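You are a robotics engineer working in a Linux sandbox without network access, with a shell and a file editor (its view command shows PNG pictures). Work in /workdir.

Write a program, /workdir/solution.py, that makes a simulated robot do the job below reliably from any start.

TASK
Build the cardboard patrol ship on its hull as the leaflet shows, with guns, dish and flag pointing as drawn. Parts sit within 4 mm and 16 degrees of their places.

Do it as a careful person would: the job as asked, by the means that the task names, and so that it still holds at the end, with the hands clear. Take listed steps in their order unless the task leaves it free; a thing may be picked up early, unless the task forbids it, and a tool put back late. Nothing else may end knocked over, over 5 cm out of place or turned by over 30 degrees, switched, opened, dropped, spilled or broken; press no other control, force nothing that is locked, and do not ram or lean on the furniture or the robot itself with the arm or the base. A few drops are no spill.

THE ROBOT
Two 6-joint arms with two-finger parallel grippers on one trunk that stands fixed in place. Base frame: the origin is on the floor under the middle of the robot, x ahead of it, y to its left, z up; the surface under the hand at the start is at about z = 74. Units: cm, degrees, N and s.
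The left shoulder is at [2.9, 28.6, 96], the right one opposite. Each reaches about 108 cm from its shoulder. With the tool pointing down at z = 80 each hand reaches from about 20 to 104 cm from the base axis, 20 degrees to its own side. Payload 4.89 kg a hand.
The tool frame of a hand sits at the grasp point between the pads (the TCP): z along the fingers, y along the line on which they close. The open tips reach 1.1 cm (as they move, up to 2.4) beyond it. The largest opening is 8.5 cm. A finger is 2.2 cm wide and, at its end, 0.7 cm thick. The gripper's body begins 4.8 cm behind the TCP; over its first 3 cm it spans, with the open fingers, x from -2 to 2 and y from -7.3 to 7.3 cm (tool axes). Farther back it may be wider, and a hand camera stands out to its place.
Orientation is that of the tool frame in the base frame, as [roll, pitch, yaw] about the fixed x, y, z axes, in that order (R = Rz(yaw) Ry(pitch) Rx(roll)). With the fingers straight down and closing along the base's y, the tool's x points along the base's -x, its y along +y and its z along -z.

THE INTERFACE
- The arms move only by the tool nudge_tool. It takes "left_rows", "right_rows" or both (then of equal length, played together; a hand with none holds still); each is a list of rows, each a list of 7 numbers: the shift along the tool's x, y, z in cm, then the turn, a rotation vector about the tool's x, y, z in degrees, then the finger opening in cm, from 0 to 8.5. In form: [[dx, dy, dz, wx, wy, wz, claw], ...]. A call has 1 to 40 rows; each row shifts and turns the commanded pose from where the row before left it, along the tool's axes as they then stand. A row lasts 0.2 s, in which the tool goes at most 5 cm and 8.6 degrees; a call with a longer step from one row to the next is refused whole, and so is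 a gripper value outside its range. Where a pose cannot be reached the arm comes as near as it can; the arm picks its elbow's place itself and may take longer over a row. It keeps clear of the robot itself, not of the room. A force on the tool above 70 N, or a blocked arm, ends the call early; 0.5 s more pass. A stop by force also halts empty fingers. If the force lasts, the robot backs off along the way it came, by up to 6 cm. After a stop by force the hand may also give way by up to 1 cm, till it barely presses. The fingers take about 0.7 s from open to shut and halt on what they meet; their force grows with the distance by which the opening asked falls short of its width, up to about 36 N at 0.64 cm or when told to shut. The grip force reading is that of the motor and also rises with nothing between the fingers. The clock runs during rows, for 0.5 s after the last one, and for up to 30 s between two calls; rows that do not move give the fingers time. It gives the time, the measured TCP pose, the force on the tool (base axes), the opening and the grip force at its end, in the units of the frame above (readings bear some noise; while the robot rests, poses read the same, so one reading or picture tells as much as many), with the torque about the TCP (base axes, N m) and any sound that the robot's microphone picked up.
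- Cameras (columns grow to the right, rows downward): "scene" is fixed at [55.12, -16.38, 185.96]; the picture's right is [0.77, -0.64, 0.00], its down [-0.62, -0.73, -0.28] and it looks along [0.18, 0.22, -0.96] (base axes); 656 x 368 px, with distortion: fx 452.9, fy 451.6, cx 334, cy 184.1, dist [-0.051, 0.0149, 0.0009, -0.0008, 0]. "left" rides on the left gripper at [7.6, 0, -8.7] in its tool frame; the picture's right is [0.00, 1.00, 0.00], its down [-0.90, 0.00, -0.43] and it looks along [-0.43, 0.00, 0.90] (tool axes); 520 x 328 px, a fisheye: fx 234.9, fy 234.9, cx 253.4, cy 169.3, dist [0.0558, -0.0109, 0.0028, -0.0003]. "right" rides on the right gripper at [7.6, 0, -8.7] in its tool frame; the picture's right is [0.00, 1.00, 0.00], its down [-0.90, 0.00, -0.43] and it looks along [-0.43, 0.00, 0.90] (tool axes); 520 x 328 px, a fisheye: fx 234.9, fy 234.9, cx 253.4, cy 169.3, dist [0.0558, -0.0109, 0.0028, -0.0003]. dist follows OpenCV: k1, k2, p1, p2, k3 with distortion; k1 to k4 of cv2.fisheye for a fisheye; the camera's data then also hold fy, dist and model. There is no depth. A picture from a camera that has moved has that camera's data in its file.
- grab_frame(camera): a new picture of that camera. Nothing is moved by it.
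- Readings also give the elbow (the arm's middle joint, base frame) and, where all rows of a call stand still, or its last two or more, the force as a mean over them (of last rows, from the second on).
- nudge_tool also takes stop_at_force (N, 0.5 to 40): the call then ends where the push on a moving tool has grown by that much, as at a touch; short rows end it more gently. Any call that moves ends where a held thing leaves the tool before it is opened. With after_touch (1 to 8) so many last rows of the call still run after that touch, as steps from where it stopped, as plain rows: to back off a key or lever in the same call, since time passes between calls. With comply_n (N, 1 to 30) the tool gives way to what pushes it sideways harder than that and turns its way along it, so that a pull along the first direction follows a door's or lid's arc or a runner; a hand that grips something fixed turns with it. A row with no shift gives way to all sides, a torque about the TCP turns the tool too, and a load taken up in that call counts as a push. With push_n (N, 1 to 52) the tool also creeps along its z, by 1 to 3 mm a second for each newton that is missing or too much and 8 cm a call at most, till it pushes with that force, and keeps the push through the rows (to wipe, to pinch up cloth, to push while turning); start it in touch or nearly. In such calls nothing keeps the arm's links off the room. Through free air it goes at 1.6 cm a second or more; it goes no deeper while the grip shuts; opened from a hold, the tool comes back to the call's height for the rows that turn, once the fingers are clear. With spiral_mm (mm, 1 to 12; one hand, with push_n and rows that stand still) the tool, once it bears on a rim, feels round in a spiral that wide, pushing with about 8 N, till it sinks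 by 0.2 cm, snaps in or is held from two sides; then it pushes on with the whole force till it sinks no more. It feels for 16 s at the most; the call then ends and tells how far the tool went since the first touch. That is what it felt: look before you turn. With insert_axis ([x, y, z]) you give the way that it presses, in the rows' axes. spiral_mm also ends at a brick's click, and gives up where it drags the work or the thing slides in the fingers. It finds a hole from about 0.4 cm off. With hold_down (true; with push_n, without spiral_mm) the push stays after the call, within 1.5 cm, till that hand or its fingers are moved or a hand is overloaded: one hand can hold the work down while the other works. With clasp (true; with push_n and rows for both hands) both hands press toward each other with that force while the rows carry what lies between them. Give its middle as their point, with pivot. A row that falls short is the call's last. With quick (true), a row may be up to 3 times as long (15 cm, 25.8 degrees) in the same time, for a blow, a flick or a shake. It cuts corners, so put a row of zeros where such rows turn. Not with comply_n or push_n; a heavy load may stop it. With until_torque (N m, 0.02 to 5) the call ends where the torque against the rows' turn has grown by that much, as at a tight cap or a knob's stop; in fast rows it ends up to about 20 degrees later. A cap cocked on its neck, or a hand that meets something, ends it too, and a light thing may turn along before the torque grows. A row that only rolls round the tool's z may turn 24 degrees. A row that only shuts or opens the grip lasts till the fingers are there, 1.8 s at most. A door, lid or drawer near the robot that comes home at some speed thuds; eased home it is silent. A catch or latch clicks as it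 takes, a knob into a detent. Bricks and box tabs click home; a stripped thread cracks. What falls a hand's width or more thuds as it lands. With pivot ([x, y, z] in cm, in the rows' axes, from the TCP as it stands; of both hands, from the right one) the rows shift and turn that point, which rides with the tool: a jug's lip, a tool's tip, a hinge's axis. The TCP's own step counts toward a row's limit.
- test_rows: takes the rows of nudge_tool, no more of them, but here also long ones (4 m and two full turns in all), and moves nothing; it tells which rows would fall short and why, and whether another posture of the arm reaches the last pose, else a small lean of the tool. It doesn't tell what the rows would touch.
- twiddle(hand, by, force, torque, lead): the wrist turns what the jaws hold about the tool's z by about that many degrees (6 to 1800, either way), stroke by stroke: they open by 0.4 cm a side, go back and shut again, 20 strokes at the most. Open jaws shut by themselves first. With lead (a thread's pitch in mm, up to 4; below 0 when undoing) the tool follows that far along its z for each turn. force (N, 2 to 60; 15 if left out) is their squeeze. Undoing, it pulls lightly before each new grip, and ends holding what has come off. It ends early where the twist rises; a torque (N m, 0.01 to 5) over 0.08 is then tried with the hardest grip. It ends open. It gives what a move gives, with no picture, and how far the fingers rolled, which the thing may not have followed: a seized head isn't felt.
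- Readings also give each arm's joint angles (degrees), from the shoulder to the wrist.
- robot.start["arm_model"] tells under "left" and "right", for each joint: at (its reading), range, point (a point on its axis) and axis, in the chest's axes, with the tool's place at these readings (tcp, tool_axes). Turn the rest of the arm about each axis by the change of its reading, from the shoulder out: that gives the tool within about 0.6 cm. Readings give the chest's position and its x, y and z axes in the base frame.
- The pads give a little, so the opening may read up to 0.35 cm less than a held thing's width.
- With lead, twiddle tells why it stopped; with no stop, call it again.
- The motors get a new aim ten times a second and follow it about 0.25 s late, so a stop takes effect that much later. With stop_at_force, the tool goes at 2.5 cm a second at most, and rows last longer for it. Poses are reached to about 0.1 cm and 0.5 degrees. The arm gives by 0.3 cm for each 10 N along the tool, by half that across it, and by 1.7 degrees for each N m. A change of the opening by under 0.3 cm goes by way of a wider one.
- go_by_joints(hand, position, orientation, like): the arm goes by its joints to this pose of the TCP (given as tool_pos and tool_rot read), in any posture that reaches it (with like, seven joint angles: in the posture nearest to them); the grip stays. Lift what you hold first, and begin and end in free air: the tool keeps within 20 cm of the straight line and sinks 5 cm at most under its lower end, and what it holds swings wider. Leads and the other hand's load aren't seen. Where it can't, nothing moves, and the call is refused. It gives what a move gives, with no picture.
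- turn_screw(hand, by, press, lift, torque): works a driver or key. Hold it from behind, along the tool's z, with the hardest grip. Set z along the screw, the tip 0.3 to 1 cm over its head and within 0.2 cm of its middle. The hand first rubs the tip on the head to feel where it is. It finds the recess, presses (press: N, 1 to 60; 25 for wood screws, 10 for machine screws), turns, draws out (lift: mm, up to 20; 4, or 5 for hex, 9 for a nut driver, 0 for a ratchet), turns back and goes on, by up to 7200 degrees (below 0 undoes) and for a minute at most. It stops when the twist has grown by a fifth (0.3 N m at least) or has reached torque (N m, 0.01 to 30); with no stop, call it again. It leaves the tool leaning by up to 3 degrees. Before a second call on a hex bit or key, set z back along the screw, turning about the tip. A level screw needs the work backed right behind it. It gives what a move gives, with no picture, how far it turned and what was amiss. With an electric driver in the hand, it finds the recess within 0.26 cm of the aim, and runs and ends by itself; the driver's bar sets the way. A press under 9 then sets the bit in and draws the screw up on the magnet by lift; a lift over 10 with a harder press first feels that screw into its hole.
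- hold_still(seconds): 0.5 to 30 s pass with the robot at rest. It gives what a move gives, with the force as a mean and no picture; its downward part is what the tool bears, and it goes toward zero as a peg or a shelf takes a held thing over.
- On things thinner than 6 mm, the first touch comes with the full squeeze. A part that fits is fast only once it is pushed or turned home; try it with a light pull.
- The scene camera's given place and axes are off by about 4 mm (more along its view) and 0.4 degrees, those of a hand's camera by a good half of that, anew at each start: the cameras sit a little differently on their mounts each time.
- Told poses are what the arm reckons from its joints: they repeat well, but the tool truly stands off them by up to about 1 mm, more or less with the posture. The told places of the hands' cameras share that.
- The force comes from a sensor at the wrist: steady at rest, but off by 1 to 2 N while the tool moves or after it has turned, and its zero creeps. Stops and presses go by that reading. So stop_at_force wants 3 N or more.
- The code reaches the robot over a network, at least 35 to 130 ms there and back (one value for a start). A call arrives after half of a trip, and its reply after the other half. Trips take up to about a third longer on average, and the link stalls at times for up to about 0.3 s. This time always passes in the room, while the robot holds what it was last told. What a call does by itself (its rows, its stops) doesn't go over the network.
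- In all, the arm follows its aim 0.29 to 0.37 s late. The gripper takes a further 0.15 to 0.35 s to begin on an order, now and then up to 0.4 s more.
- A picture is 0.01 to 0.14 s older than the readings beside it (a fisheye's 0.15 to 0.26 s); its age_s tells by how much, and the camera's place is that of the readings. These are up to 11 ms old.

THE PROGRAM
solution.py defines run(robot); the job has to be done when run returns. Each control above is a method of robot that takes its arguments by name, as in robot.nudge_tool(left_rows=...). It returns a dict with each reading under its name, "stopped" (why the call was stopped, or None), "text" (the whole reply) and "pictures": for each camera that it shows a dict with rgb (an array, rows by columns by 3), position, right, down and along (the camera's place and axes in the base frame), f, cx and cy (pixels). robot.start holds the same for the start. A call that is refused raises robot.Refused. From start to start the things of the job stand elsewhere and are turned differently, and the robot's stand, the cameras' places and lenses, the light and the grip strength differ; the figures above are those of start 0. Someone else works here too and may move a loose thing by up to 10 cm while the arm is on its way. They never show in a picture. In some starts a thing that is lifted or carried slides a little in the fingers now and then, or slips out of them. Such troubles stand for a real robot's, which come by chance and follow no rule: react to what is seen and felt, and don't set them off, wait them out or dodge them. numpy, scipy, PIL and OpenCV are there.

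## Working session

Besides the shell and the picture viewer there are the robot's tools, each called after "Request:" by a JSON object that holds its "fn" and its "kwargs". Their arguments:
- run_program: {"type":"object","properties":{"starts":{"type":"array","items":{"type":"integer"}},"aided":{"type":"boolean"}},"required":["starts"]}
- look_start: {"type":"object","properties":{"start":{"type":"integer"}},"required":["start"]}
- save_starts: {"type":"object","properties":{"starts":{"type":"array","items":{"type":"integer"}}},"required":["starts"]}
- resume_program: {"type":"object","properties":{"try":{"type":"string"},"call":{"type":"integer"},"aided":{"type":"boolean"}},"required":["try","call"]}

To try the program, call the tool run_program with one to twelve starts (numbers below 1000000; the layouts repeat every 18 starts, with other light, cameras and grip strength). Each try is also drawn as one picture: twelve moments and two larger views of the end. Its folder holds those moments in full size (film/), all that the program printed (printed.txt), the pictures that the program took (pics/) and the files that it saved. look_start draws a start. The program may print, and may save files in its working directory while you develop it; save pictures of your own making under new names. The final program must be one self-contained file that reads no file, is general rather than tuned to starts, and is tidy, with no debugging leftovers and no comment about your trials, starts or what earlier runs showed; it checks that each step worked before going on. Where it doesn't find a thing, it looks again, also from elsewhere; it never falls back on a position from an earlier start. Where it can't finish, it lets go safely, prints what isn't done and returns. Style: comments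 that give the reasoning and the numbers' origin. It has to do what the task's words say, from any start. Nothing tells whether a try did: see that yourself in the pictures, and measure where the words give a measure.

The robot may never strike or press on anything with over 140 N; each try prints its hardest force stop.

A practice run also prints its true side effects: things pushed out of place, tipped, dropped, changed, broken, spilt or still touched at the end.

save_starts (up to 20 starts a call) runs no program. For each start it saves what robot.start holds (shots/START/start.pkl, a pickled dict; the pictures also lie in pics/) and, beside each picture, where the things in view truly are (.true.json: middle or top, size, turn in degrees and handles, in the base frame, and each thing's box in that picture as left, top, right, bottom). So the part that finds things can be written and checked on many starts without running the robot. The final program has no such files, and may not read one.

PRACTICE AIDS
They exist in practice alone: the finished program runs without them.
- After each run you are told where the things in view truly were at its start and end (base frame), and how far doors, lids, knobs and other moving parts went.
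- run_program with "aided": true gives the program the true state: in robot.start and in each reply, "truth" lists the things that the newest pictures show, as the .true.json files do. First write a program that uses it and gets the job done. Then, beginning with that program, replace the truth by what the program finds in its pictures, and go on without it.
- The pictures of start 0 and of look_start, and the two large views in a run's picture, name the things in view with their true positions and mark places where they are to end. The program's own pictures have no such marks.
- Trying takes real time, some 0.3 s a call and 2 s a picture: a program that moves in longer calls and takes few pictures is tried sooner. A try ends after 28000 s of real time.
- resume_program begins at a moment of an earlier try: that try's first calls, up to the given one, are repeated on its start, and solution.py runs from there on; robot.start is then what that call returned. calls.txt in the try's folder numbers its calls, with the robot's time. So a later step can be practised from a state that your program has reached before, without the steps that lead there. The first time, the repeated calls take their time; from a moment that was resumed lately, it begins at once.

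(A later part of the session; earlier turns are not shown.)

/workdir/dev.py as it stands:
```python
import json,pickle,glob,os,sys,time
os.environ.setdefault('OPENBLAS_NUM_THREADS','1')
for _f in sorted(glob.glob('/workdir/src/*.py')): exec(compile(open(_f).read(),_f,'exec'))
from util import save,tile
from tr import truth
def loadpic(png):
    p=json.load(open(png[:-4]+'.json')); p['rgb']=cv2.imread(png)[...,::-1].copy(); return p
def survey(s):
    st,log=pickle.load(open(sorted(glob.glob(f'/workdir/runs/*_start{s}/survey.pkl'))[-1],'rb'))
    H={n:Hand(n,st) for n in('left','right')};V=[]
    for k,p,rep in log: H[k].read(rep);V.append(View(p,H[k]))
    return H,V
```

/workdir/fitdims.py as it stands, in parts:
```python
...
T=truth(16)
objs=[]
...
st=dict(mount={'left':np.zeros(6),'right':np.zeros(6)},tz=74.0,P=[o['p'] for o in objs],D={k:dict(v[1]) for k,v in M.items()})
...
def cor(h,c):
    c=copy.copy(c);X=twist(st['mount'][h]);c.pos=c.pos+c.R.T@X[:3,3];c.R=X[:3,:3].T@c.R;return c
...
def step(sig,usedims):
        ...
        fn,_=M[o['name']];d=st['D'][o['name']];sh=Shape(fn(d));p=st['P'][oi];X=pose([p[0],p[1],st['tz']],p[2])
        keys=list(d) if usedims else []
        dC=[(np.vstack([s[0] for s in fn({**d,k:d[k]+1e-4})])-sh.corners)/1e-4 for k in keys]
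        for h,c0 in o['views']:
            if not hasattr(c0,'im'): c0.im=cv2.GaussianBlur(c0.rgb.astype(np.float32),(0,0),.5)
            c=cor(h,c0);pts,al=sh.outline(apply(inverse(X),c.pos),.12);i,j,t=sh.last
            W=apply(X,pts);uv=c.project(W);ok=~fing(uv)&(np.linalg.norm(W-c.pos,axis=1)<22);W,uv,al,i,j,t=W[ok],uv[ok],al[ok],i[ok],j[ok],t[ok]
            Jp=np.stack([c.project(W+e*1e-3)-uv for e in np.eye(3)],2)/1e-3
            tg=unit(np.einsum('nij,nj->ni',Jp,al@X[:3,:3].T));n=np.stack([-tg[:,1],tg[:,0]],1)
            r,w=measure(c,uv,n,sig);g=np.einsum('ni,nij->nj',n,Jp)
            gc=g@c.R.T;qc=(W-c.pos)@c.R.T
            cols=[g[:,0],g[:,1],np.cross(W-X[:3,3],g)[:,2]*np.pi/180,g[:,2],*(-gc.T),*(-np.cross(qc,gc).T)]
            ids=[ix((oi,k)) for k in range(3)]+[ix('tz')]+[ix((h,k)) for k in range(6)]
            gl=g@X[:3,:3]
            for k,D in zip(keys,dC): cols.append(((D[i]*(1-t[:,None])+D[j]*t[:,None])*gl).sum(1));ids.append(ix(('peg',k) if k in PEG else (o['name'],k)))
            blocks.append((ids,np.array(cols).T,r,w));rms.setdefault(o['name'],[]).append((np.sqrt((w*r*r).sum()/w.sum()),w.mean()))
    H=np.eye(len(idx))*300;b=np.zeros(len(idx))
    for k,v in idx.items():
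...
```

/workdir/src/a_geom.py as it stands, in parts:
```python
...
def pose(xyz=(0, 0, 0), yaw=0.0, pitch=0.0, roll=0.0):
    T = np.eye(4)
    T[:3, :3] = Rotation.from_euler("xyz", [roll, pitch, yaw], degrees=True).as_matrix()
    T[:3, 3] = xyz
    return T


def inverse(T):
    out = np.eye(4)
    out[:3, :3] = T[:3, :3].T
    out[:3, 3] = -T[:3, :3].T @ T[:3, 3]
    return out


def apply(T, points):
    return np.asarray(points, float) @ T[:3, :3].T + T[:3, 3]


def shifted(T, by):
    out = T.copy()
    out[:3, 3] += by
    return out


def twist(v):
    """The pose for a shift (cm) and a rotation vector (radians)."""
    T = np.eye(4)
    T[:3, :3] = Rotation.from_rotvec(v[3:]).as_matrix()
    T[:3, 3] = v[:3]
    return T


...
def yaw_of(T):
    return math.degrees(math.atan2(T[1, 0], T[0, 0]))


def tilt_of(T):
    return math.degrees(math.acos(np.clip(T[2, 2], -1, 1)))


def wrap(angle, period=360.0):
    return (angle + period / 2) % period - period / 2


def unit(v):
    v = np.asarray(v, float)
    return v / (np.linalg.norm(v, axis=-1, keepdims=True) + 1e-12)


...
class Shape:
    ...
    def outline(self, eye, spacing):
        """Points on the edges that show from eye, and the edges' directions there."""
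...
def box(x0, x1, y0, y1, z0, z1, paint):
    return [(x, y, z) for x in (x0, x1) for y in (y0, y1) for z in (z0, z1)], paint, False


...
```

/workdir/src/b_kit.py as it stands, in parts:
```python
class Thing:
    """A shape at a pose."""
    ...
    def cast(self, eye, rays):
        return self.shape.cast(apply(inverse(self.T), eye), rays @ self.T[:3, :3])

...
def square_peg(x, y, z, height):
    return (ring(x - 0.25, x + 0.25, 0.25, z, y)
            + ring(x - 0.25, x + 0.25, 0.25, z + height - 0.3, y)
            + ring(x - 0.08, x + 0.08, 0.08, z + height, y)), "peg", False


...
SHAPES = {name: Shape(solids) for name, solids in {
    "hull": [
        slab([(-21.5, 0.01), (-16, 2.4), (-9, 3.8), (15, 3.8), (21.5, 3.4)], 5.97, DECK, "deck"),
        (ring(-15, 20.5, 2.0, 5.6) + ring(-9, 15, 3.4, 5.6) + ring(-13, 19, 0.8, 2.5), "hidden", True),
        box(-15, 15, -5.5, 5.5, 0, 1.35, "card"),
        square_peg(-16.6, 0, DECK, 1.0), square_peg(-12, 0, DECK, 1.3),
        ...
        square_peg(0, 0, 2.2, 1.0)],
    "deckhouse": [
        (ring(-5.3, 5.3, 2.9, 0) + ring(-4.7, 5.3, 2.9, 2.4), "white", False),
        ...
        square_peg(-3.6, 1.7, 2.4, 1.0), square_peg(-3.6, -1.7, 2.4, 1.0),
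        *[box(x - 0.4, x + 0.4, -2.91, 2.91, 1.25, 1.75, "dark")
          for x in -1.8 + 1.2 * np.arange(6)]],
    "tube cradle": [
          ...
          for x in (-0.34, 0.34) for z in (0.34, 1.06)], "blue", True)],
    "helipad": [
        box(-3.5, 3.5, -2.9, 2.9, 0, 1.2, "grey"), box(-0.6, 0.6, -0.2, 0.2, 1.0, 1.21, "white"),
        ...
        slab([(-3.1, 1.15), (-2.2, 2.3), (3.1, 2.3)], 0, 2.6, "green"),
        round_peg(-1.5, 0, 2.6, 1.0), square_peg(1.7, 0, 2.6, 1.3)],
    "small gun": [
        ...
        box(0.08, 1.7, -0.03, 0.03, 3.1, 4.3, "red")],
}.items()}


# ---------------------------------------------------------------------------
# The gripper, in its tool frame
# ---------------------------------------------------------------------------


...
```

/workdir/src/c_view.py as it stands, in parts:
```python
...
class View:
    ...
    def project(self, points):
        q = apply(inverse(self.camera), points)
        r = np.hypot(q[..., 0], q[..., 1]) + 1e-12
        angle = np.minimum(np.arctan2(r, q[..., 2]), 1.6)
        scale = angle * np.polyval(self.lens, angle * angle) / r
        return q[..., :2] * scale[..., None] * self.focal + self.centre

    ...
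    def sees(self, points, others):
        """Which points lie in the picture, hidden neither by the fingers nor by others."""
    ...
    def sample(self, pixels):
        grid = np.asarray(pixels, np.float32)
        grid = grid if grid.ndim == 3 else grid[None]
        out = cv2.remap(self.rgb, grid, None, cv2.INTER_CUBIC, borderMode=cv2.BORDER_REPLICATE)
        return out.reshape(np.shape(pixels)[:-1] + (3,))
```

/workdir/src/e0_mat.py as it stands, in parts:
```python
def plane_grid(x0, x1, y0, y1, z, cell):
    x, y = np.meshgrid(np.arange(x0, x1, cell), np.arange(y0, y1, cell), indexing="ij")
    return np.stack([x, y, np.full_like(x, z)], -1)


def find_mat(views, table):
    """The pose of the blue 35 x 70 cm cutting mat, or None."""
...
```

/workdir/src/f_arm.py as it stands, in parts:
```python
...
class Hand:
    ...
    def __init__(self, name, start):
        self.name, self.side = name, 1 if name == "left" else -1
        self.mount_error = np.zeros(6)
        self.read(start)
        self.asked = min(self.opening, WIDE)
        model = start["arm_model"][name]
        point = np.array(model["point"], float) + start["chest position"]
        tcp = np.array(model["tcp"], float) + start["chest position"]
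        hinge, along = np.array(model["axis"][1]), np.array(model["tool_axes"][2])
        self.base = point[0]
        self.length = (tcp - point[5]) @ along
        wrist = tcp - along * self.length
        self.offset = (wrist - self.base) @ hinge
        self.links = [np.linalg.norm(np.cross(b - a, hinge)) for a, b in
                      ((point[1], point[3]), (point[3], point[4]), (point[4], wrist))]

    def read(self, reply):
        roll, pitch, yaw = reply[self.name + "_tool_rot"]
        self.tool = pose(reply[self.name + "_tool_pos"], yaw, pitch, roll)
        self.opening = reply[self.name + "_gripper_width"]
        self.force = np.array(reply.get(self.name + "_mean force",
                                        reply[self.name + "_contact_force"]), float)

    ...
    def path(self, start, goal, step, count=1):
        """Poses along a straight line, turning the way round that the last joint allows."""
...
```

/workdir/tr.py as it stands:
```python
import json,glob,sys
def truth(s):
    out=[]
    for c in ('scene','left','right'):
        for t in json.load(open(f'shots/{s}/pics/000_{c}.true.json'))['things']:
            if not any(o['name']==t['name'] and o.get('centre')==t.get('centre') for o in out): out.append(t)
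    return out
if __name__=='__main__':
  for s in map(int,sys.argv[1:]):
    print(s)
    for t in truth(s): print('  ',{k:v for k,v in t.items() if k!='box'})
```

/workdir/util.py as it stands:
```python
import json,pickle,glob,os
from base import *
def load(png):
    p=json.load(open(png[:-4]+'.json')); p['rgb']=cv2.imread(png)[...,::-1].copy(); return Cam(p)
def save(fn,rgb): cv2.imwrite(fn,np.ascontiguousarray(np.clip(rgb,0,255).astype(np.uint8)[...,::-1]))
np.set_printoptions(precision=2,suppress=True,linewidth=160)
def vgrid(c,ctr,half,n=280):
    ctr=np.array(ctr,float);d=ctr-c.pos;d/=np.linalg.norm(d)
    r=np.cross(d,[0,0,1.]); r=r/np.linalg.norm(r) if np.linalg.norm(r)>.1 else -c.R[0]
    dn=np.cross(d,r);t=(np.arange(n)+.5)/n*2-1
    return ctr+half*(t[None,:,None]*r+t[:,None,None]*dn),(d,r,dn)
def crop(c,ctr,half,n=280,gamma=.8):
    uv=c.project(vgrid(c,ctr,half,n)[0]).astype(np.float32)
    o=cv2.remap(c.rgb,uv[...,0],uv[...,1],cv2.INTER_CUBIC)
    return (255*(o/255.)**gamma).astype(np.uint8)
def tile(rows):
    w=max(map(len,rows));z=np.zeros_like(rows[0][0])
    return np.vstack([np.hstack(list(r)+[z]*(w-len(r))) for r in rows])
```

```bash
cd /workdir; sed -i 's/"helipad"/"helideck"/; s/box(x - 0.4, x + 0.4, -2.91, 2.91, 1.25, 1.75, "dark")/box(x - 0.4, x + 0.4, -2.91, 2.91, 1.1, 1.58, "dark")/' src/b_kit.py
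python3 - <<'E'
from fitdims import *
for nm,y,z in(('deckhouse',2.9,1.33),('bridge',2.3,1.85)):
  oi=[o['name'] for o in objs].index(nm);p=st['P'][oi];X=pose([p[0],p[1],st['tz']],p[2])
  for h,c in objs[oi]['views']:
    c=cor(h,c);e=apply(inverse(X),c.pos)
    if abs(e[1])<7: continue
    x=np.arange(-3.5,5.2,.02) if nm=='deckhouse' else np.arange(-2.2,3.1,.02);uv=c.project(apply(X,np.c_[x,0*x+y*np.sign(e[1]),0*x+z])).astype(np.float32)
    g=cv2.remap(c.rgb[...,1].astype(np.float32),uv[None],None,cv2.INTER_LINEAR)[0];m=g<(np.percentile(g,90)+np.percentile(g,10))/2
    print(nm,x[1:][m[1:]!=m[:-1]])
E
cat > src/d_fit.py <<'E'


# ---------------------------------------------------------------------------
# Fitting shapes to the edges in pictures
# ---------------------------------------------------------------------------

# How far a fit may move a thing: x, y, z in cm, then the turns about them in degrees.
ON_TABLE = (1.0, 1.0, 0.1, 0.3, 0.3, 15.0)
ANYHOW = (1.0, 1.0, 1.0, 15.0, 15.0, 15.0)

# log(r / g) and log(b / g) of the paints, in a picture balanced on the mat.
MAT_TINT = np.array([-0.24, 0.15])
TINTS = {"white": (0, 0), "grey": (-0.03, 0.03), "green": (-1.6, -0.35), "yellow": (0.17, -1.5),
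         "card": (0.23, -0.37), "deck": (0.16, -0.33), "blue": (-0.12, 0.05), "red": (1.4, 0)}


class Edges:
    """The visible edge points of a thing in a view."""

    def __init__(self, thing, view, others, most=300):
        self.view = view
        eye = apply(inverse(thing.T), view.eye)
        pixel = np.linalg.norm(eye - thing.shape.middle) / view.focal[0]
        points, along = thing.shape.outline(eye, max(1.5 * pixel, 8 * thing.shape.radius / most))
        seen = view.sees(apply(thing.T, points), [o for o in others if o is not thing])
        self.points, self.along = points[seen], along[seen]
        self.share = seen.mean() if len(seen) else 0.0

    def measure(self, T, width):
        """Look across each edge, about width pixels far, for the likeliest colour step.

        Gives the points, how each edge moves in the picture with its point (px/cm),
        the step's offset in pixels, and a weight from 0 to 1.
        """
        points = apply(T, self.points)
        pixels, *moved = self.view.project(points + 1e-3 * np.eye(4, 3, -1)[:, None])
        motion = np.stack(moved - pixels, 2) / 1e-3
        tangent = unit(np.einsum("nij,nj->ni", motion, self.along @ T[:3, :3].T))
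        normal = tangent[:, ::-1] * [-1, 1]
        reach = math.ceil(4.5 * width)
        line = pixels[:, None] + 0.5 * np.arange(-reach - 1, reach + 2)[:, None] * normal[:, None]
        a, b = (self.view.sample(line + side * tangent[:, None]) for side in (-0.8, 0.8))
        colour = (a + b) / 2
        step = ((colour[:, 2:] - colour[:, :-2]) ** 2).sum(2)
        askew = ((a - b)[:, 1:-1] ** 2).sum(2) / 1.6 ** 2
        offsets = 0.5 * np.arange(-reach, reach + 1)
        # Grain and soft shadows make steps of up to about 5 grey levels a pixel.
        weight = step / (step + 3 * askew + 25) * np.exp(-0.5 * (offsets / width) ** 2)
        peak = (step[:, 1:-1] >= step[:, 2:]) & (step[:, 1:-1] > step[:, :-2])
        weight = weight[:, 1:-1] * peak
        row, best = np.arange(len(points)), weight.argmax(1)
        before, at, after = (np.sqrt(step[row, best + k]) for k in range(3))
        fine = np.clip(0.25 * (before - after) / (before - 2 * at + after - 1e-6), -0.5, 0.5)
        return (points, np.einsum("ni,nij->nj", normal, motion),
                offsets[best + 1] + fine, weight[row, best])


def fit(sightings, others=(), leeway=ON_TABLE, widths=(3, 2, 1.2, 0.9), axes=np.eye(3),
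        calibrate=()):
    """Move things so that their edges meet the pictures' (Gauss-Newton).

    sightings pairs each thing with its views; leeway holds along axes. The camera
    mounts of the hands in calibrate are corrected in the same fit.
    """
    spread = np.r_[leeway[:3], np.radians(leeway[3:])]
    mount_spread = np.r_[[0.15] * 3, np.radians([0.3] * 3)]
    stiffness = np.r_[np.tile(spread, len(sightings)), np.tile(mount_spread, len(calibrate))] ** -2
    moved = np.concatenate([np.zeros(6 * len(sightings))] + [h.mount_error for h in calibrate])
    for width in widths:
        edges = [[Edges(thing, view, others) for view in views] for thing, views in sightings]
        for _ in range(2):
            matrix, pull = np.diag(stiffness), -stiffness * moved
            for k, (thing, _) in enumerate(sightings):
                for e in edges[k]:
                    if not len(e.points):
                        continue
                    points, motion, offset, weight = e.measure(thing.T, width)
                    columns = [motion @ axes, np.cross(points - thing.middle, motion) @ axes]
                    index = np.arange(6) + 6 * k
                    if e.view.hand in calibrate:
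                        camera = e.view.camera
                        columns += [-motion @ camera[:3, :3],
                                    -np.cross(points - camera[:3, 3], motion) @ camera[:3, :3]]
                        slot = len(sightings) + calibrate.index(e.view.hand)
                        index = np.r_[index, np.arange(6) + 6 * slot]
                    rows = np.hstack(columns)
                    matrix[np.ix_(index, index)] += rows.T @ (rows * weight[:, None])
                    pull[index] += rows.T @ (weight * offset)
            change = np.linalg.solve(matrix, pull)
            moved += change
            for (thing, _), step in zip(sightings, change.reshape(-1, 6)):
                about = pose(thing.middle)
                about[:3, :3] = axes
                thing.T = about @ twist(step) @ inverse(about) @ thing.T
            for hand, error in zip(calibrate, moved.reshape(-1, 6)[len(sightings):]):
                hand.mount_error = error.copy()


def support(thing, views, others=()):
    """How much of the thing's outline the pictures show where it should be, 0 to 1."""
    edges = [Edges(thing, view, others) for view in views]
    weights = [e.measure(thing.T, 0.9)[3] for e in edges if len(e.points)]
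    return sum(w.sum() for w in weights) / (sum(map(len, weights)) + 3)


def tint(colours):
    logs = np.log(np.maximum(colours, 0) + 6)
    return logs[..., [0, 2]] - logs[..., 1:2]


def paints_seen(thing, views, others=()):
    """The median tint that the pictures show for each paint of the thing."""
    paints, tints = [np.zeros(0, str)], [np.zeros((0, 2))]
    for view in views:
        eye = view.eye
        corners = view.project(apply(thing.T, thing.shape.corners))
        pixels = np.stack(np.meshgrid(*np.linspace(corners.min(0), corners.max(0), 24).T), -1)
        pixels = pixels.reshape(-1, 2)
        rays = view.rays(pixels)
        dist, face = thing.cast(eye, rays)
        hit = np.flatnonzero(face >= 0)
        hit = hit[view.sees(eye + rays[hit] * dist[hit, None], [o for o in others if o is not thing])]
        if len(hit):
            paints.append(thing.shape.paint[face[hit]])
            tints.append(tint(view.sample(pixels[hit])) - view.hand.cast)
    paints, tints = np.concatenate(paints), np.vstack(tints)
    return {p: np.median(tints[paints == p], 0) for p in TINTS if (paints == p).sum() > 5}


def best_views(point, views, others, count):
    """The nearest views that have a free sight of the point."""
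    around = np.asarray(point) + [[0, 0, 0], [1, 1, 0], [1, -1, 0], [-1, 1, 0], [-1, -1, 0]]
    chosen = []
    for view in sorted(views, key=lambda v: np.linalg.norm(v.told[:3, 3] - point)):
        if len(chosen) < count and view.sees(around, others).sum() >= 3:
            chosen.append(view)
    return chosen
E
cat > src/e1_find.py <<'E'


class EdgeVolume:
    """Where in space the pictures agree that a level edge runs, and in which direction.

    Each picture is laid on level planes one over the other. A real edge falls on the
    same cells in all pictures only in the plane of its own height, so the mat's lines,
    the grain of the wood and shadows drop out. Directions are kept as (cos, sin) of
    twice their angle, so that mere texture averages to nothing.
    """

    def __init__(self, views, area, table, cell):
        self.area, self.table, self.cell, self.layers = area, table, cell, {}
        self.size = plane_grid(*area, 0, cell).shape[:2]
        self.maps = [self.flatten(view) for view in views]

    def flatten(self, view):
        eye = view.eye
        height = eye[2] - self.table
        coarse = 4 * self.cell
        half = coarse * round(1.25 * height / coarse)
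        grid = plane_grid(-half, half - 0.01, -half, half - 0.01, -height, coarse) + eye
        count = 4 * len(grid)
        pixels = cv2.resize(view.project(grid).astype(np.float32), (count, count))
        seen = view.sees(grid.reshape(-1, 3), []).reshape(grid.shape[:2]).astype(np.float32)
        seen = cv2.erode(seen, np.ones((3, 3)), borderValue=0)
        seen *= (25 / np.linalg.norm(grid - eye, axis=2)) ** 4
        weight = cv2.resize(seen, (count, count))
        image = view.sample(pixels)
        dx, dy = (cv2.Sobel(image, cv2.CV_32F, *order, scale=0.125) for order in ((0, 1), (1, 0)))
        xx, yy, xy = (np.einsum("ijk,ijk->ij", a, b) for a, b in ((dx, dx), (dy, dy), (dx, dy)))
        scale = weight / (cv2.dilate(xx + yy, np.ones((5, 5))) + 30)
        corner = grid[0, 0, :2] - 1.5 * self.cell
        return eye, corner, cv2.merge([(xx - yy) * scale, 2 * xy * scale, weight])

    def layer(self, level):
        if level not in self.layers:
            total = np.zeros(self.size + (3,), np.float32)
            for eye, corner, image in self.maps:
                scale = 1 - level * self.cell / (eye[2] - self.table)
                shift = (eye[:2] + (corner - eye[:2]) * scale - self.area[::2]) / self.cell
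                total += cv2.warpAffine(image, np.array([[scale, 0, shift[1]], [0, scale, shift[0]]]),
                                        self.size[::-1])
            self.layers[level] = [total[..., k] / (total[..., 2] + 0.15) for k in (0, 1)]
        return self.layers[level]

    def search(self, name, rest, count, period=360.0):
        """The likeliest poses of a shape that lies as rest does, turned any way."""
        shape = SHAPES[name]
        rest = shifted(rest, -apply(rest, shape.middle) * [1, 1, 0])
        points, along = shape.outline(apply(inverse(rest), [0, 0, 300]), max(0.2, shape.radius / 16))
        points, along = apply(rest, points), along @ rest[:3, :3].T
        order = np.random.default_rng(0).permutation(np.flatnonzero(np.abs(along[:, 2]) < 0.6))
        points, along = points[order], along[order]
        layers = [self.layer(level) for level in np.rint(points[:, 2] / self.cell).astype(int)]
        radius = np.linalg.norm(points[:, :2], axis=1).max()
        pad = int(radius / self.cell) + 2
        rows, columns = self.size[0] - 2 * pad, self.size[1] - 2 * pad
        turns = math.ceil(math.radians(period) * radius / (1.5 * self.cell))
        found = []
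        for yaw in np.arange(turns) * period / turns:
            cells = np.rint(apply(pose(yaw=yaw), points)[:, :2] / self.cell).astype(int) + pad
            angle = 2 * (np.arctan2(along[:, 1], along[:, 0]) + math.radians(yaw))
            terms = [(layer[k][i:i + rows, j:j + columns], -float(wave(a)))
                     for layer, (i, j), a in zip(layers, cells, angle)
                     for k, wave in enumerate((np.cos, np.sin))]
            # Twenty of the points are tried everywhere, the others at the best places only.
            score = np.zeros((rows, columns), np.float32)
            for window, factor in terms[:40]:
                cv2.scaleAdd(window, factor, score, score)
            floor = np.quantile(score[::3, ::3], 0.99)
            i, j = np.nonzero(score >= floor)
            score = (score[i, j] + sum(w[i, j] * f for w, f in terms[40:])) / len(points)
            best = np.argsort(-score)[:40 * count]
            found.append(np.c_[score[best], i[best], j[best], np.full(len(best), yaw)])
        found, things = np.vstack(found), []
        while len(things) < count and len(found):
            score, i, j, yaw = found[found[:, 0].argmax()]
            x, y = (np.array([i, j]) + pad) * self.cell + self.area[::2]
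            things.append((score, Thing(name, shape, pose([x, y, self.table], yaw) @ rest)))
            apart = np.hypot(found[:, 1] - i, found[:, 2] - j) * self.cell > 0.5 + radius / 4
            found = found[apart | (np.abs(wrap(found[:, 3] - yaw, period)) > 50)]
        return things
E
sed -i 's/        self.mount_error = np.zeros(6)/        self.mount_error, self.cast = np.zeros(6), np.zeros(2)/' src/f_arm.py
cat > tdet.py <<'E'
from dev import *
PER={'anchor locker':90,'gun platform':180,'tube cradle':180,'tube bundle':180,'helideck':180,'radome':1,'mast tower':90,'mast':90}
for s in map(int,sys.argv[1:]):
    H,V=survey(s);t0=time.time()
    mat=find_mat(V[:4],74.);x,y=mat[:2,3]
    g=apply(mat,plane_grid(-16,16,-33,33,0,1.).reshape(-1,3))
    for h in H.values(): h.cast=np.median(np.vstack([tint(v.sample(v.project(g)))[v.sees(g,[])] for v in V if v.hand is h]),0)-MAT_TINT
    vol=EdgeVolume(V,(x-65,x+45,y-60,y+60),74.,.5)
    hs=vol.search('hull',np.eye(4),2);hull=hs[0][1]
    fit([(hull,V)],widths=(5,3,2,1.2),calibrate=list(H.values()))
    print(s,'hull',[round(h[0],2) for h in hs],hull.T[:3,3],round(yaw_of(hull.T),1),round(support(hull,V),2),time.time()-t0)
    vol=EdgeVolume(V[4:],(x-45,x+30,y-50,y+50),74.05,.2);T=truth(s)
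    for name in SHAPES:
        if name=='hull':continue
        n={'small gun':4,'tube bundle':2}.get(name,1);o=[]
        for sc,th in vol.search(name,np.eye(4),2*n+2,PER.get(name,360)):
            vs=best_views(th.middle,V[4:],[hull],6);fit([(th,vs)],[hull],widths=(2,1.2));su=support(th,vs,[hull]);ps=paints_seen(th,vs,[hull])
            ok=[t for t in T if t['name']==name and np.hypot(*(th.middle-t['centre'])[:2])<.3 and abs(wrap(yaw_of(th.T)-t['yaw'],PER.get(name,360)))<6]
            o.append((su,sc,'*' if ok else '',ps))
        o.sort(key=lambda a:-a[0])
        print('  %-14s'%name,' '.join('%.2f/%.2f%s'%a[:3] for a in o[:n+2]),*[f'{k}{v}' for k,v in o[0][3].items()])
    print(time.time()-t0)
E
python3 tdet.py 0 1 7
```

```text
deckhouse [-1.82 -1.04 -0.7   0.08  0.4   1.2   1.5   2.3   2.6   3.4   3.72  4.5 ]
deckhouse [-3.34 -3.3  -3.24 -3.06 -1.88 -1.06 -0.72  0.04  0.38  1.14  1.5   2.26  2.6   3.36  3.72  4.48]
bridge [-2.02 -1.3  -0.96 -0.2   0.12  0.86  1.18  1.92  2.26  2.96]
bridge [-2.04 -1.32 -1.   -0.24  0.08  0.86  1.14  1.92  2.2   2.96]
mat 1.0823158
0 hull [np.float64(0.45), np.float64(0.35)] [73.72 -0.22 74.08] -88.6 0.7 1.878269910812378
  anchor locker  0.70/0.50* 0.49/0.31 0.49/0.29 grey[-0.06  0.04]
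  gun platform   0.71/0.30* 0.31/0.25 0.28/0.26 white[-0.01 -0.02]
  deckhouse      0.72/0.48* 0.54/0.43 0.39/0.29 white[-0.04  0.02]
  tube cradle    0.78/0.38* 0.38/0.19 0.33/0.19 grey[-0.09  0.06]
  tube bundle    0.69/0.47* 0.54/0.45* 0.45/0.45 0.44/0.44 blue[-0.27  0.11]
  helideck       0.81/0.56 0.38/0.22 0.34/0.21 white[-0.02  0.01] grey[-0.06  0.04]
  hangar         0.67/0.47* 0.48/0.44 0.29/0.29 white[-0.03  0.01]
  bridge         0.63/0.47* 0.44/0.35 0.37/0.27 green[-1.36 -0.25]
  small gun      0.66/0.39 0.29/0.26 0.28/0.27 0.27/0.25 0.27/0.27 0.25/0.28 card[ 0.14 -0.28] blue[-0.17  0.08]
  main gun       0.65/0.35* 0.43/0.24 0.43/0.21 card[ 0.16 -0.31] blue[-0.17  0.06]
  radome         0.64/0.33* 0.43/0.33 0.35/0.29 white[ 0.02 -0.04]
  mast tower     0.62/0.22* 0.28/0.18 0.24/0.18 green[-1.14 -0.33]
  mast platform  0.71/0.47* 0.64/0.43 0.42/0.26 green[-1.28 -0.28]
  radar dish     0.32/0.32 0.23/0.32 0.23/0.33 white[ 0.09 -0.2 ] grey[ 0.07 -0.17]
  mast           0.61/0.22* 0.24/0.11 0.18/0.13 yellow[ 0.17 -1.25]
  red flag       0.55/0.32* 0.24/0.28 0.23/0.29 white[-0.03  0.01] red[ 0.84 -0.1 ]
7.601580381393433
mat 1.1031992
1 hull [np.float64(0.46), np.float64(0.34)] [58.59  7.87 73.91] -90.0 0.73 1.7013463973999023
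  anchor locker  0.75/0.33* 0.55/0.30 0.47/0.28 grey[-0.06  0.05]
  gun platform   0.68/0.26* 0.29/0.22 0.28/0.21 white[-0.02  0.  ]
  deckhouse      0.67/0.49* 0.52/0.48 0.39/0.32 white[-0.01  0.01]
  tube cradle    0.75/0.34* 0.41/0.18 0.39/0.18 grey[-0.05  0.04]
  tube bundle    0.68/0.54* 0.53/0.52* 0.49/0.37 0.47/0.37 blue[-0.27  0.11]
  helideck       0.84/0.45 0.43/0.20 0.40/0.23 white[-0.06  0.03] grey[-0.04  0.03]
  hangar         0.77/0.43* 0.53/0.37 0.26/0.31 white[-0.02  0.  ]
  bridge         0.67/0.47* 0.46/0.31 0.34/0.24 green[-1.36 -0.27]
  small gun      0.73/0.32 0.69/0.33 0.33/0.24 0.32/0.28 0.30/0.24 0.30/0.25 card[ 0.14 -0.27] blue[-0.18  0.09]
  main gun       0.70/0.33* 0.30/0.20 0.00/0.21 card[ 0.17 -0.33] blue[-0.09  0.01]
  radome         0.73/0.39* 0.41/0.33 0.40/0.34 white[ 0.   -0.03]
  mast tower     0.69/0.25* 0.29/0.21 0.25/0.17 green[-1.07 -0.34]
  mast platform  0.71/0.45* 0.62/0.39 0.42/0.27 green[-1.37 -0.26]
  radar dish     0.25/0.35 0.24/0.35 0.24/0.36 white[ 0.06 -0.15] grey[ 0.07 -0.17]
  mast           0.64/0.18* 0.22/0.13 0.20/0.15 yellow[ 0.18 -1.24]
  red flag       0.34/0.32 0.33/0.30 0.33/0.31 white[ 0.06 -0.15] red[ 0.11 -0.22]
7.657031297683716
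mat 1.0730468
7 hull [np.float64(0.47), np.float64(0.37)] [73.04 -3.01 74.18] -90.0 0.71 1.6661725044250488
  anchor locker  0.74/0.44* 0.48/0.26 0.39/0.31 grey[-0.06  0.05]
  gun platform   0.70/0.29* 0.29/0.24 0.28/0.24 white[-0.01 -0.02]
  deckhouse      0.70/0.40* 0.51/0.42 0.42/0.23 white[-0.02 -0.02]
  tube cradle    0.79/0.39* 0.39/0.23 0.37/0.24 grey[-0.05  0.03]
  tube bundle    0.69/0.50* 0.64/0.47* 0.32/0.53 0.32/0.52 blue[-0.2   0.05]
  helideck       0.81/0.52 0.49/0.28 0.40/0.22 white[ 0.02 -0.02] grey[-0.04  0.02]
  hangar         0.70/0.48* 0.51/0.45 0.34/0.30 white[-0.02 -0.01]
  bridge         0.71/0.50* 0.48/0.36 0.33/0.27 green[-1.29 -0.25]
  small gun      0.72/0.34 0.70/0.36 0.62/0.26 0.31/0.26 0.31/0.27 0.30/0.26 card[ 0.15 -0.25] blue[-0.12  0.05]
  main gun       0.67/0.28* 0.31/0.21 0.31/0.21 card[ 0.18 -0.31] blue[-0.06 -0.04]
  radome         0.63/0.42* 0.40/0.26 0.39/0.24 white[-0.   -0.01]
  mast tower     0.62/0.20* 0.29/0.19 0.25/0.21 green[-1.23 -0.26]
  mast platform  0.69/0.45* 0.61/0.42 0.44/0.23 green[-1.39 -0.24]
  radar dish     0.32/0.30 0.27/0.29 0.26/0.31 white[ 0.1  -0.17] grey[ 0.04 -0.15]
  mast           0.64/0.20* 0.23/0.14 0.22/0.12 yellow[ 0.25 -1.24]
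  red flag       0.21/0.29 0.21/0.30 0.18/0.29 white[ 0.09 -0.18] red[ 0.03 -0.17]
7.749695062637329
```

```bash
cd /workdir; python3 - <<'E'
s=open('src/b_kit.py').read()
s=s.replace("for x in -1.8 + 1.2 * np.arange(6)]","for x in -1.42 + 1.1 * np.arange(6)]")
s=s.replace('''square_peg(1.7, 0, 2.6, 1.3)],''','''square_peg(1.7, 0, 2.6, 1.3),
        *[box(x - 0.38, x + 0.38, -2.31, 2.31, 1.55, 2.17, "dark")
          for x in -1.65 + 1.065 * np.arange(5)]],''')
s=s.replace('''}.items()}
''','''}.items()}

# The turn about its upright after which a part is the same again.
PERIOD = dict.fromkeys(SHAPES, 360) | {
    "anchor locker": 90, "mast tower": 90, "mast": 90, "radome": 30,
    "gun platform": 180, "tube cradle": 180, "tube bundle": 180, "helideck": 180}
''')
open('src/b_kit.py','w').write(s)
s=open('src/d_fit.py').read()
a=s.index('TINTS = {');b=s.index('\n\n\nclass Edges')
s=s[:a]+'''TINTS = {"white": (-0.01, -0.01), "grey": (-0.06, 0.04), "green": (-1.25, -0.28),
         "yellow": (0.2, -1.25), "card": (0.16, -0.3), "deck": (0.15, -0.3),
         "blue": (-0.19, 0.06), "red": (0.95, -0.1)}'''+s[b:]
s+='''

def likeness(thing, views, others=()):
    """The support, less what the colours speak against it."""
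    penalty = 0.0
    for paint, seen in paints_seen(thing, views, others).items():
        # Shade and blur shift a tint by up to 0.2, and bleach a strong one by 40 %.
        allowed = 0.2 + 0.4 * np.linalg.norm(TINTS[paint])
        penalty = max(penalty, np.linalg.norm(seen - TINTS[paint]) - allowed)
    return support(thing, views, others) - penalty
'''
open('src/d_fit.py','w').write(s)
s=open('src/e1_find.py').read()
a=s.index('    def search(')
s=s[:a]+'''    def search(self, name, rest, count, known):
        """The likeliest poses of a shape that lies as rest does, away from known things."""
        shape = SHAPES[name]
        period = PERIOD[name] if tilt_of(rest) < 1 else 360
        rest = shifted(rest, -apply(rest, shape.middle) * [1, 1, 0])
        points, along = shape.outline(apply(inverse(rest), [0, 0, 300]), shape.radius / 16)
        points, along = apply(rest, points), along @ rest[:3, :3].T
        level = np.abs(along[:, 2]) < 0.6
        points, angle = points[level], 2 * np.arctan2(along[level, 1], along[level, 0])
        # Edges that run across the others count more, or any long line would score well.
        weight = 1 / (np.maximum(np.cos(angle[:, None] - angle), 0).mean(1) + 0.05)
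        weight /= weight.sum()
        order = np.random.default_rng(0).choice(len(points), len(points), False, weight)
        points, angle, weight = points[order], angle[order], weight[order]
        layers = [self.layer(level) for level in np.rint(points[:, 2] / self.cell).astype(int)]
        radius = np.linalg.norm(points[:, :2], axis=1).max()
        pad = int(radius / self.cell) + 2
        rows, columns = self.size[0] - 2 * pad, self.size[1] - 2 * pad
        blank = np.zeros((rows, columns), np.float32)
        for thing in known:
            corners = (apply(thing.T, thing.shape.corners)[:, :2] - self.area[::2]) / self.cell - pad
            cv2.fillConvexPoly(blank, cv2.convexHull(corners[:, ::-1].astype(np.int32)), -1.0)
        turns = math.ceil(math.radians(period) * radius / (1.3 * self.cell))
        found = []
        for yaw in np.arange(turns) * period / turns:
            cells = np.rint(apply(pose(yaw=yaw), points)[:, :2] / self.cell).astype(int) + pad
            terms = [(layer[k][i:i + rows, j:j + columns], -float(w * wave(a)))
                     for layer, (i, j), a, w in zip(layers, cells, angle + math.radians(2 * yaw), weight)
                     for k, wave in enumerate((math.cos, math.sin))]
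            # 25 of the points are tried everywhere, the others at the best places only.
            score = blank.copy()
            for window, factor in terms[:50]:
                cv2.scaleAdd(window, factor, score, score)
            i, j = np.nonzero(score > np.quantile(score[::3, ::3], 0.99))
            score = score[i, j] + sum(w[i, j] * f for w, f in terms[50:])
            best = np.argsort(-score)[:40 * count]
            found.append(np.c_[score[best], i[best], j[best], np.full(len(best), yaw)])
        found, things = np.vstack(found), []
        while len(things) < count and len(found):
            score, i, j, yaw = found[found[:, 0].argmax()]
            x, y = (np.array([i, j]) + pad) * self.cell + self.area[::2]
            things.append(Thing(name, shape, pose([x, y, self.table], yaw) @ rest))
            things[-1].vs = (len(things), score)  #DEV
            apart = np.hypot(found[:, 1] - i, found[:, 2] - j) * self.cell > 0.5 + radius / 4
            found = found[apart | (np.abs(wrap(found[:, 3] - yaw, period)) > 50)]
        return things
'''
open('src/e1_find.py','w').write(s)
E
cat > tdet.py <<'E'
from dev import *
for s in map(int,sys.argv[1:]):
    H,V=survey(s);t0=time.time()
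    mat=find_mat(V[:4],74.);x,y=mat[:2,3]
    g=apply(mat,plane_grid(-16,16,-33,33,0,1.).reshape(-1,3))
    for h in H.values(): h.cast=np.median(np.vstack([tint(v.sample(v.project(g)))[v.sees(g,[])] for v in V if v.hand is h]),0)-MAT_TINT
    vol=EdgeVolume(V,(x-65,x+45,y-60,y+60),74.,.5)
    hull=vol.search('hull',np.eye(4),2,[])[0]
    fit([(hull,V)],widths=(5,3,2,1.2),calibrate=list(H.values()))
    vol=EdgeVolume(V[4:],(x-48,x+33,y-52,y+52),74.05,.2);T=truth(s);out=[]
    for name in SHAPES:
        if name=='hull':continue
        n={'small gun':4,'tube bundle':2}.get(name,1);o=[]
        for th in vol.search(name,np.eye(4),5*n+3,[hull]):
            vs=best_views(th.middle,V[4:],[hull],5);fit([(th,vs)],[hull],widths=(2.5,1.2));su=likeness(th,vs,[hull])
            ok=[t for t in T if t['name']==name and np.hypot(*(th.middle-t['centre'])[:2])<.35 and abs(wrap(yaw_of(th.T)-t['yaw'],PERIOD[name]))<(6 if name!='radome' else 99)]
            o.append((su,th.vs[0],'' if ok or name in('small gun','helideck') else '!!!',th))
        o.sort(key=lambda a:-a[0]);k=[]
        for a in o:
            if all(np.linalg.norm(a[3].middle-b[3].middle)>2.5 for b in k):k.append(a)
        out.append(name[-6:]+' '+' '.join('%.2f/%d%s'%a[:3] for a in k[:n])+(' (%.2f)'%k[n][0] if len(k)>n else ''))
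    print(s,'; '.join(out),round(time.time()-t0))
E
(python3 tdet.py 0 1 2 6 7 > tmp/o1 & python3 tdet.py 9 12 14 17 > tmp/o2; wait; cat tmp/o1 tmp/o2 | grep -v ^mat)
```

```text
0 locker 0.70/1 (0.48); atform 0.70/1 (0.27); khouse 0.72/1 (0.39); cradle 0.77/1 (0.34); bundle 0.70/1 0.52/2 (0.50); lideck 0.81/1 (0.42); hangar 0.67/1 (0.41); bridge 0.56/1 (-0.18); ll gun 0.67/1 0.64/10 0.62/11 0.57/12 (0.43); in gun 0.66/1 (0.44); radome 0.63/1 (0.37);  tower 0.62/1 (0.26); atform 0.72/1 (-0.07); r dish 0.56/1 (0.29); mast 0.62/1 (-0.05); d flag 0.56/4 (-0.02) 11
1 locker 0.76/1 (0.36); atform 0.68/1 (0.49); khouse 0.68/1 (0.32); cradle 0.74/1 (0.39); bundle 0.70/1 0.53/2 (0.51); lideck 0.84/1 (0.41); hangar 0.77/1 (0.31); bridge 0.63/1 (0.25); ll gun 0.74/1 0.68/2 0.64/18 0.61/8 (0.41); in gun 0.70/1 (0.35); radome 0.71/1 (0.37);  tower 0.69/1 (0.25); atform 0.71/1 (-0.08); r dish 0.23/8!!! (0.23); mast 0.65/1 (-0.17); d flag 0.63/1 (-0.09) 12
2 locker 0.75/1 (0.34); atform 0.65/1 (0.33); khouse 0.67/1 (0.29); cradle 0.69/1 (0.38); bundle 0.75/1 0.64/2 (0.55); lideck 0.81/1 (0.34); hangar 0.70/1 (0.36); bridge 0.64/1 (-0.21); ll gun 0.73/3 0.68/2 0.66/1 0.66/7 (0.29); in gun 0.61/1 (0.36); radome 0.68/1 (0.42);  tower 0.68/1 (0.23); atform 0.67/1 (0.36); r dish 0.68/7 (0.29); mast 0.68/1 (-0.18); d flag -0.01/7!!! (-0.21) 13
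6 locker 0.69/1 (0.46); atform 0.72/1 (0.28); khouse 0.70/1 (0.36); cradle 0.77/1 (0.33); bundle 0.63/1 0.57/3!!! (0.52); lideck 0.77/1 (0.41); hangar 0.65/1 (0.42); bridge 0.65/1 (0.29); ll gun 0.69/1 0.61/2 0.38/7 0.26/12 (0.24); in gun 0.72/1 (0.38); radome 0.66/1 (0.36);  tower 0.68/1 (0.30); atform 0.69/1 (-0.14); r dish 0.23/6!!! (0.21); mast 0.56/1 (-0.09); d flag 0.54/1 (-0.04) 13
7 locker 0.74/1 (0.45); atform 0.69/1 (0.30); khouse 0.72/2 (0.45); cradle 0.78/1 (0.38); bundle 0.70/1 0.63/2 (0.53); lideck 0.81/1 (0.42); hangar 0.70/1 (0.39); bridge 0.63/1 (-0.18); ll gun 0.72/2 0.71/1 0.62/9 0.31/22 (0.26); in gun 0.67/1 (0.37); radome 0.59/1 (0.38);  tower 0.62/2 (0.26); atform 0.70/1 (0.38); r dish 0.66/3 (0.36); mast 0.64/1 (-0.18); d flag -0.10/2!!! (-0.27) 12
9 locker 0.76/1 (0.49); atform 0.69/1 (0.30); khouse 0.80/1 (0.42); cradle 0.81/1 (0.35); bundle 0.64/2 0.62/1 (0.53); lideck 0.84/1 (0.47); hangar 0.73/1 (0.40); bridge 0.61/1 (-0.15); ll gun 0.69/2 0.68/1 0.65/3 0.64/15 (0.33); in gun 0.68/1 (0.39); radome 0.67/1 (0.40);  tower 0.67/1 (0.32); atform 0.71/1 (-0.08); r dish 0.32/1!!! (0.29); mast 0.57/1 (-0.23); d flag 0.01/8!!! (-0.03) 11
12 locker 0.71/7 (0.34); atform 0.71/1 (0.31); khouse 0.71/1 (0.36); cradle 0.80/1 (0.33); bundle 0.64/2 0.62/1 (0.51); lideck 0.84/1 (0.41); hangar 0.75/1 (0.41); bridge 0.65/1 (-0.18); ll gun 0.69/1 0.67/11 0.67/10 0.63/12 (0.40); in gun 0.69/1 (0.46); radome 0.69/1 (0.38);  tower 0.66/1 (0.26); atform 0.72/1 (-0.09); r dish 0.66/1 (0.30); mast 0.63/1 (-0.17); d flag 0.61/1 (-0.04) 12
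14 locker 0.73/1 (0.50); atform 0.74/1 (0.24); khouse 0.74/1 (0.16); cradle 0.80/1 (0.31); bundle 0.74/2 0.66/1 (0.58); lideck 0.83/1 (0.44); hangar 0.67/2 (0.36); bridge 0.68/1 (-0.19); ll gun 0.70/3 0.68/2 0.68/1 0.66/6 (0.43); in gun 0.66/1 (0.50); radome 0.68/1 (0.47);  tower 0.62/3 (0.26); atform 0.67/1 (-0.12); r dish 0.21/4!!! (0.19); mast 0.62/1 (-0.11); d flag 0.60/2 (-0.12) 12
17 locker 0.71/1 (0.45); atform 0.68/1 (0.47); khouse 0.76/1 (0.26); cradle 0.77/1 (0.38); bundle 0.70/1 0.60/3!!! (0.54); lideck 0.79/1 (0.42); hangar 0.78/1 (0.40); bridge 0.62/1 (0.24); ll gun 0.73/1 0.68/2 0.66/5 0.65/4 (0.43); in gun 0.71/1 (0.45); radome 0.62/1 (0.46);  tower 0.64/1 (0.25); atform 0.67/1 (-0.03); r dish 0.67/1 (0.39); mast 0.58/1 (-0.05); d flag 0.62/2 (0.04) 13
```

```bash
cd /workdir; python3 - <<'E'
s=open('src/e1_find.py').read()
s=s.replace('''        self.maps = [self.flatten(view) for view in views]
''','''        self.maps = [self.flatten(view) for view in views]
        # Edges on which all agree in the table's own plane are taken out of each picture.
        flat = cv2.merge(self.layer(0))
        for _, corner, image in self.maps:
            shift = (np.array(area[::2]) - corner) / cell
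            common = cv2.warpAffine(flat, np.array([[1, 0, shift[1]], [0, 1, shift[0]]]),
                                    image.shape[1::-1])
            strength = cv2.dilate(np.linalg.norm(common, axis=2), np.ones((3, 3)))
            agreed = strength * np.maximum((unit(common) * unit(image[..., :2])).sum(2), 0)
            image[..., :2] *= np.clip((AG - agreed) / 0.2, 0, 1)[..., None]
        self.layers = {}
''').replace("** 4\n","** PW\n").replace("1.25 * height","HF * height")
s="\nAG,PW,HF,G0,DI=eval(os.environ.get('P','.6,3,1.25,30,5'))\n"+s.replace("np.ones((5, 5))) + 30)","np.ones((DI, DI))) + G0)")
open('src/e1_find.py','w').write(s)
E
cat > tdet2.py <<'E'
from dev import *
R={}
for s in (0,1,2,6,7,9,12,14,17):
    H,V=survey(s);fn=f'tmp/cal{s}.pkl'
    if not os.path.exists(fn):
        mat=find_mat(V[:4],74.);x,y=mat[:2,3]
        hull=EdgeVolume(V,(x-65,x+45,y-60,y+60),74.,.5).search('hull',np.eye(4),2,[])[0]
        fit([(hull,V)],widths=(5,3,2,1.2),calibrate=list(H.values()))
        pickle.dump((x,y,hull.T,[h.mount_error for h in H.values()]),open(fn,'wb'))
    x,y,T,me=pickle.load(open(fn,'rb'));hull=Thing('hull',SHAPES['hull'],T)
    for h,m in zip(H.values(),me):h.mount_error=m
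    vol=EdgeVolume(V[4:],(x-48,x+33,y-52,y+52),T[2,3],.2);T=truth(s)
    for name in ('radar dish','red flag','mast','anchor locker','mast tower','radome'):
        c=vol.search(name,np.eye(4),30,[hull]);t=[t for t in T if t['name']==name][0]
        R.setdefault(name,[]).append(next(('%d/%.2f'%th.vs for th in c if np.hypot(*(th.middle-t['centre'])[:2])<.4 and (name=='radome' or abs(wrap(yaw_of(th.T)-t['yaw'],PERIOD[name]))<20)),'--'))
print(os.environ['P'])
for k,v in R.items():print('  ',k,*v)
E
(P=.6,3,1.25,30,5 python3 tdet2.py; P=.6,2,1.0,30,3 python3 tdet2.py > tmp/o1 & P=.5,3,1.25,15,3 python3 tdet2.py > tmp/o2; wait; cat tmp/o1 tmp/o2) | grep -v ^mat
```

```text
.6,3,1.25,30,5
   radar dish 2/0.25 1/0.24 2/0.22 2/0.24 4/0.23 5/0.22 1/0.30 1/0.23 1/0.27
   red flag 3/0.25 1/0.27 21/0.17 1/0.29 11/0.20 8/0.21 1/0.30 1/0.28 1/0.29
   mast 1/0.25 1/0.20 1/0.24 1/0.31 1/0.21 1/0.27 1/0.34 1/0.26 1/0.25
   anchor locker 1/0.46 1/0.43 1/0.34 1/0.48 1/0.44 1/0.45 5/0.22 1/0.40 1/0.42
   mast tower 1/0.18 1/0.17 1/0.21 1/0.18 2/0.12 1/0.19 1/0.17 1/0.15 1/0.15
   radome 2/0.34 2/0.30 1/0.50 2/0.32 1/0.52 1/0.43 1/0.35 1/0.34 1/0.44
.6,2,1.0,30,3
   radar dish 1/0.31 1/0.30 2/0.26 1/0.30 1/0.30 2/0.26 1/0.35 3/0.27 1/0.34
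   red flag 1/0.28 1/0.31 4/0.23 1/0.32 9/0.22 6/0.24 1/0.35 1/0.31 1/0.33
   mast 1/0.29 1/0.21 1/0.26 1/0.34 1/0.26 1/0.34 1/0.38 1/0.27 1/0.27
   anchor locker 1/0.48 1/0.46 1/0.39 1/0.52 1/0.47 1/0.47 4/0.27 1/0.40 1/0.49
   mast tower 1/0.20 1/0.19 1/0.22 1/0.19 1/0.13 1/0.21 1/0.18 1/0.18 1/0.18
   radome 1/0.44 1/0.37 1/0.55 1/0.37 1/0.54 1/0.49 1/0.38 1/0.43 1/0.53
.5,3,1.25,15,3
   radar dish 1/0.29 1/0.28 1/0.25 1/0.28 1/0.27 2/0.24 1/0.34 1/0.25 1/0.31
   red flag 4/0.26 1/0.29 3/0.22 1/0.28 5/0.21 3/0.23 1/0.32 1/0.32 1/0.32
   mast 1/0.27 1/0.19 1/0.25 1/0.35 1/0.24 1/0.30 1/0.35 1/0.26 1/0.27
   anchor locker 1/0.44 1/0.43 1/0.33 1/0.50 1/0.44 1/0.42 2/0.26 1/0.34 1/0.44
   mast tower 1/0.18 1/0.16 1/0.13 1/0.15 1/0.11 1/0.15 1/0.15 1/0.13 1/0.15
   radome 1/0.37 2/0.32 1/0.53 1/0.34 1/0.52 1/0.45 2/0.35 1/0.37 1/0.49
```

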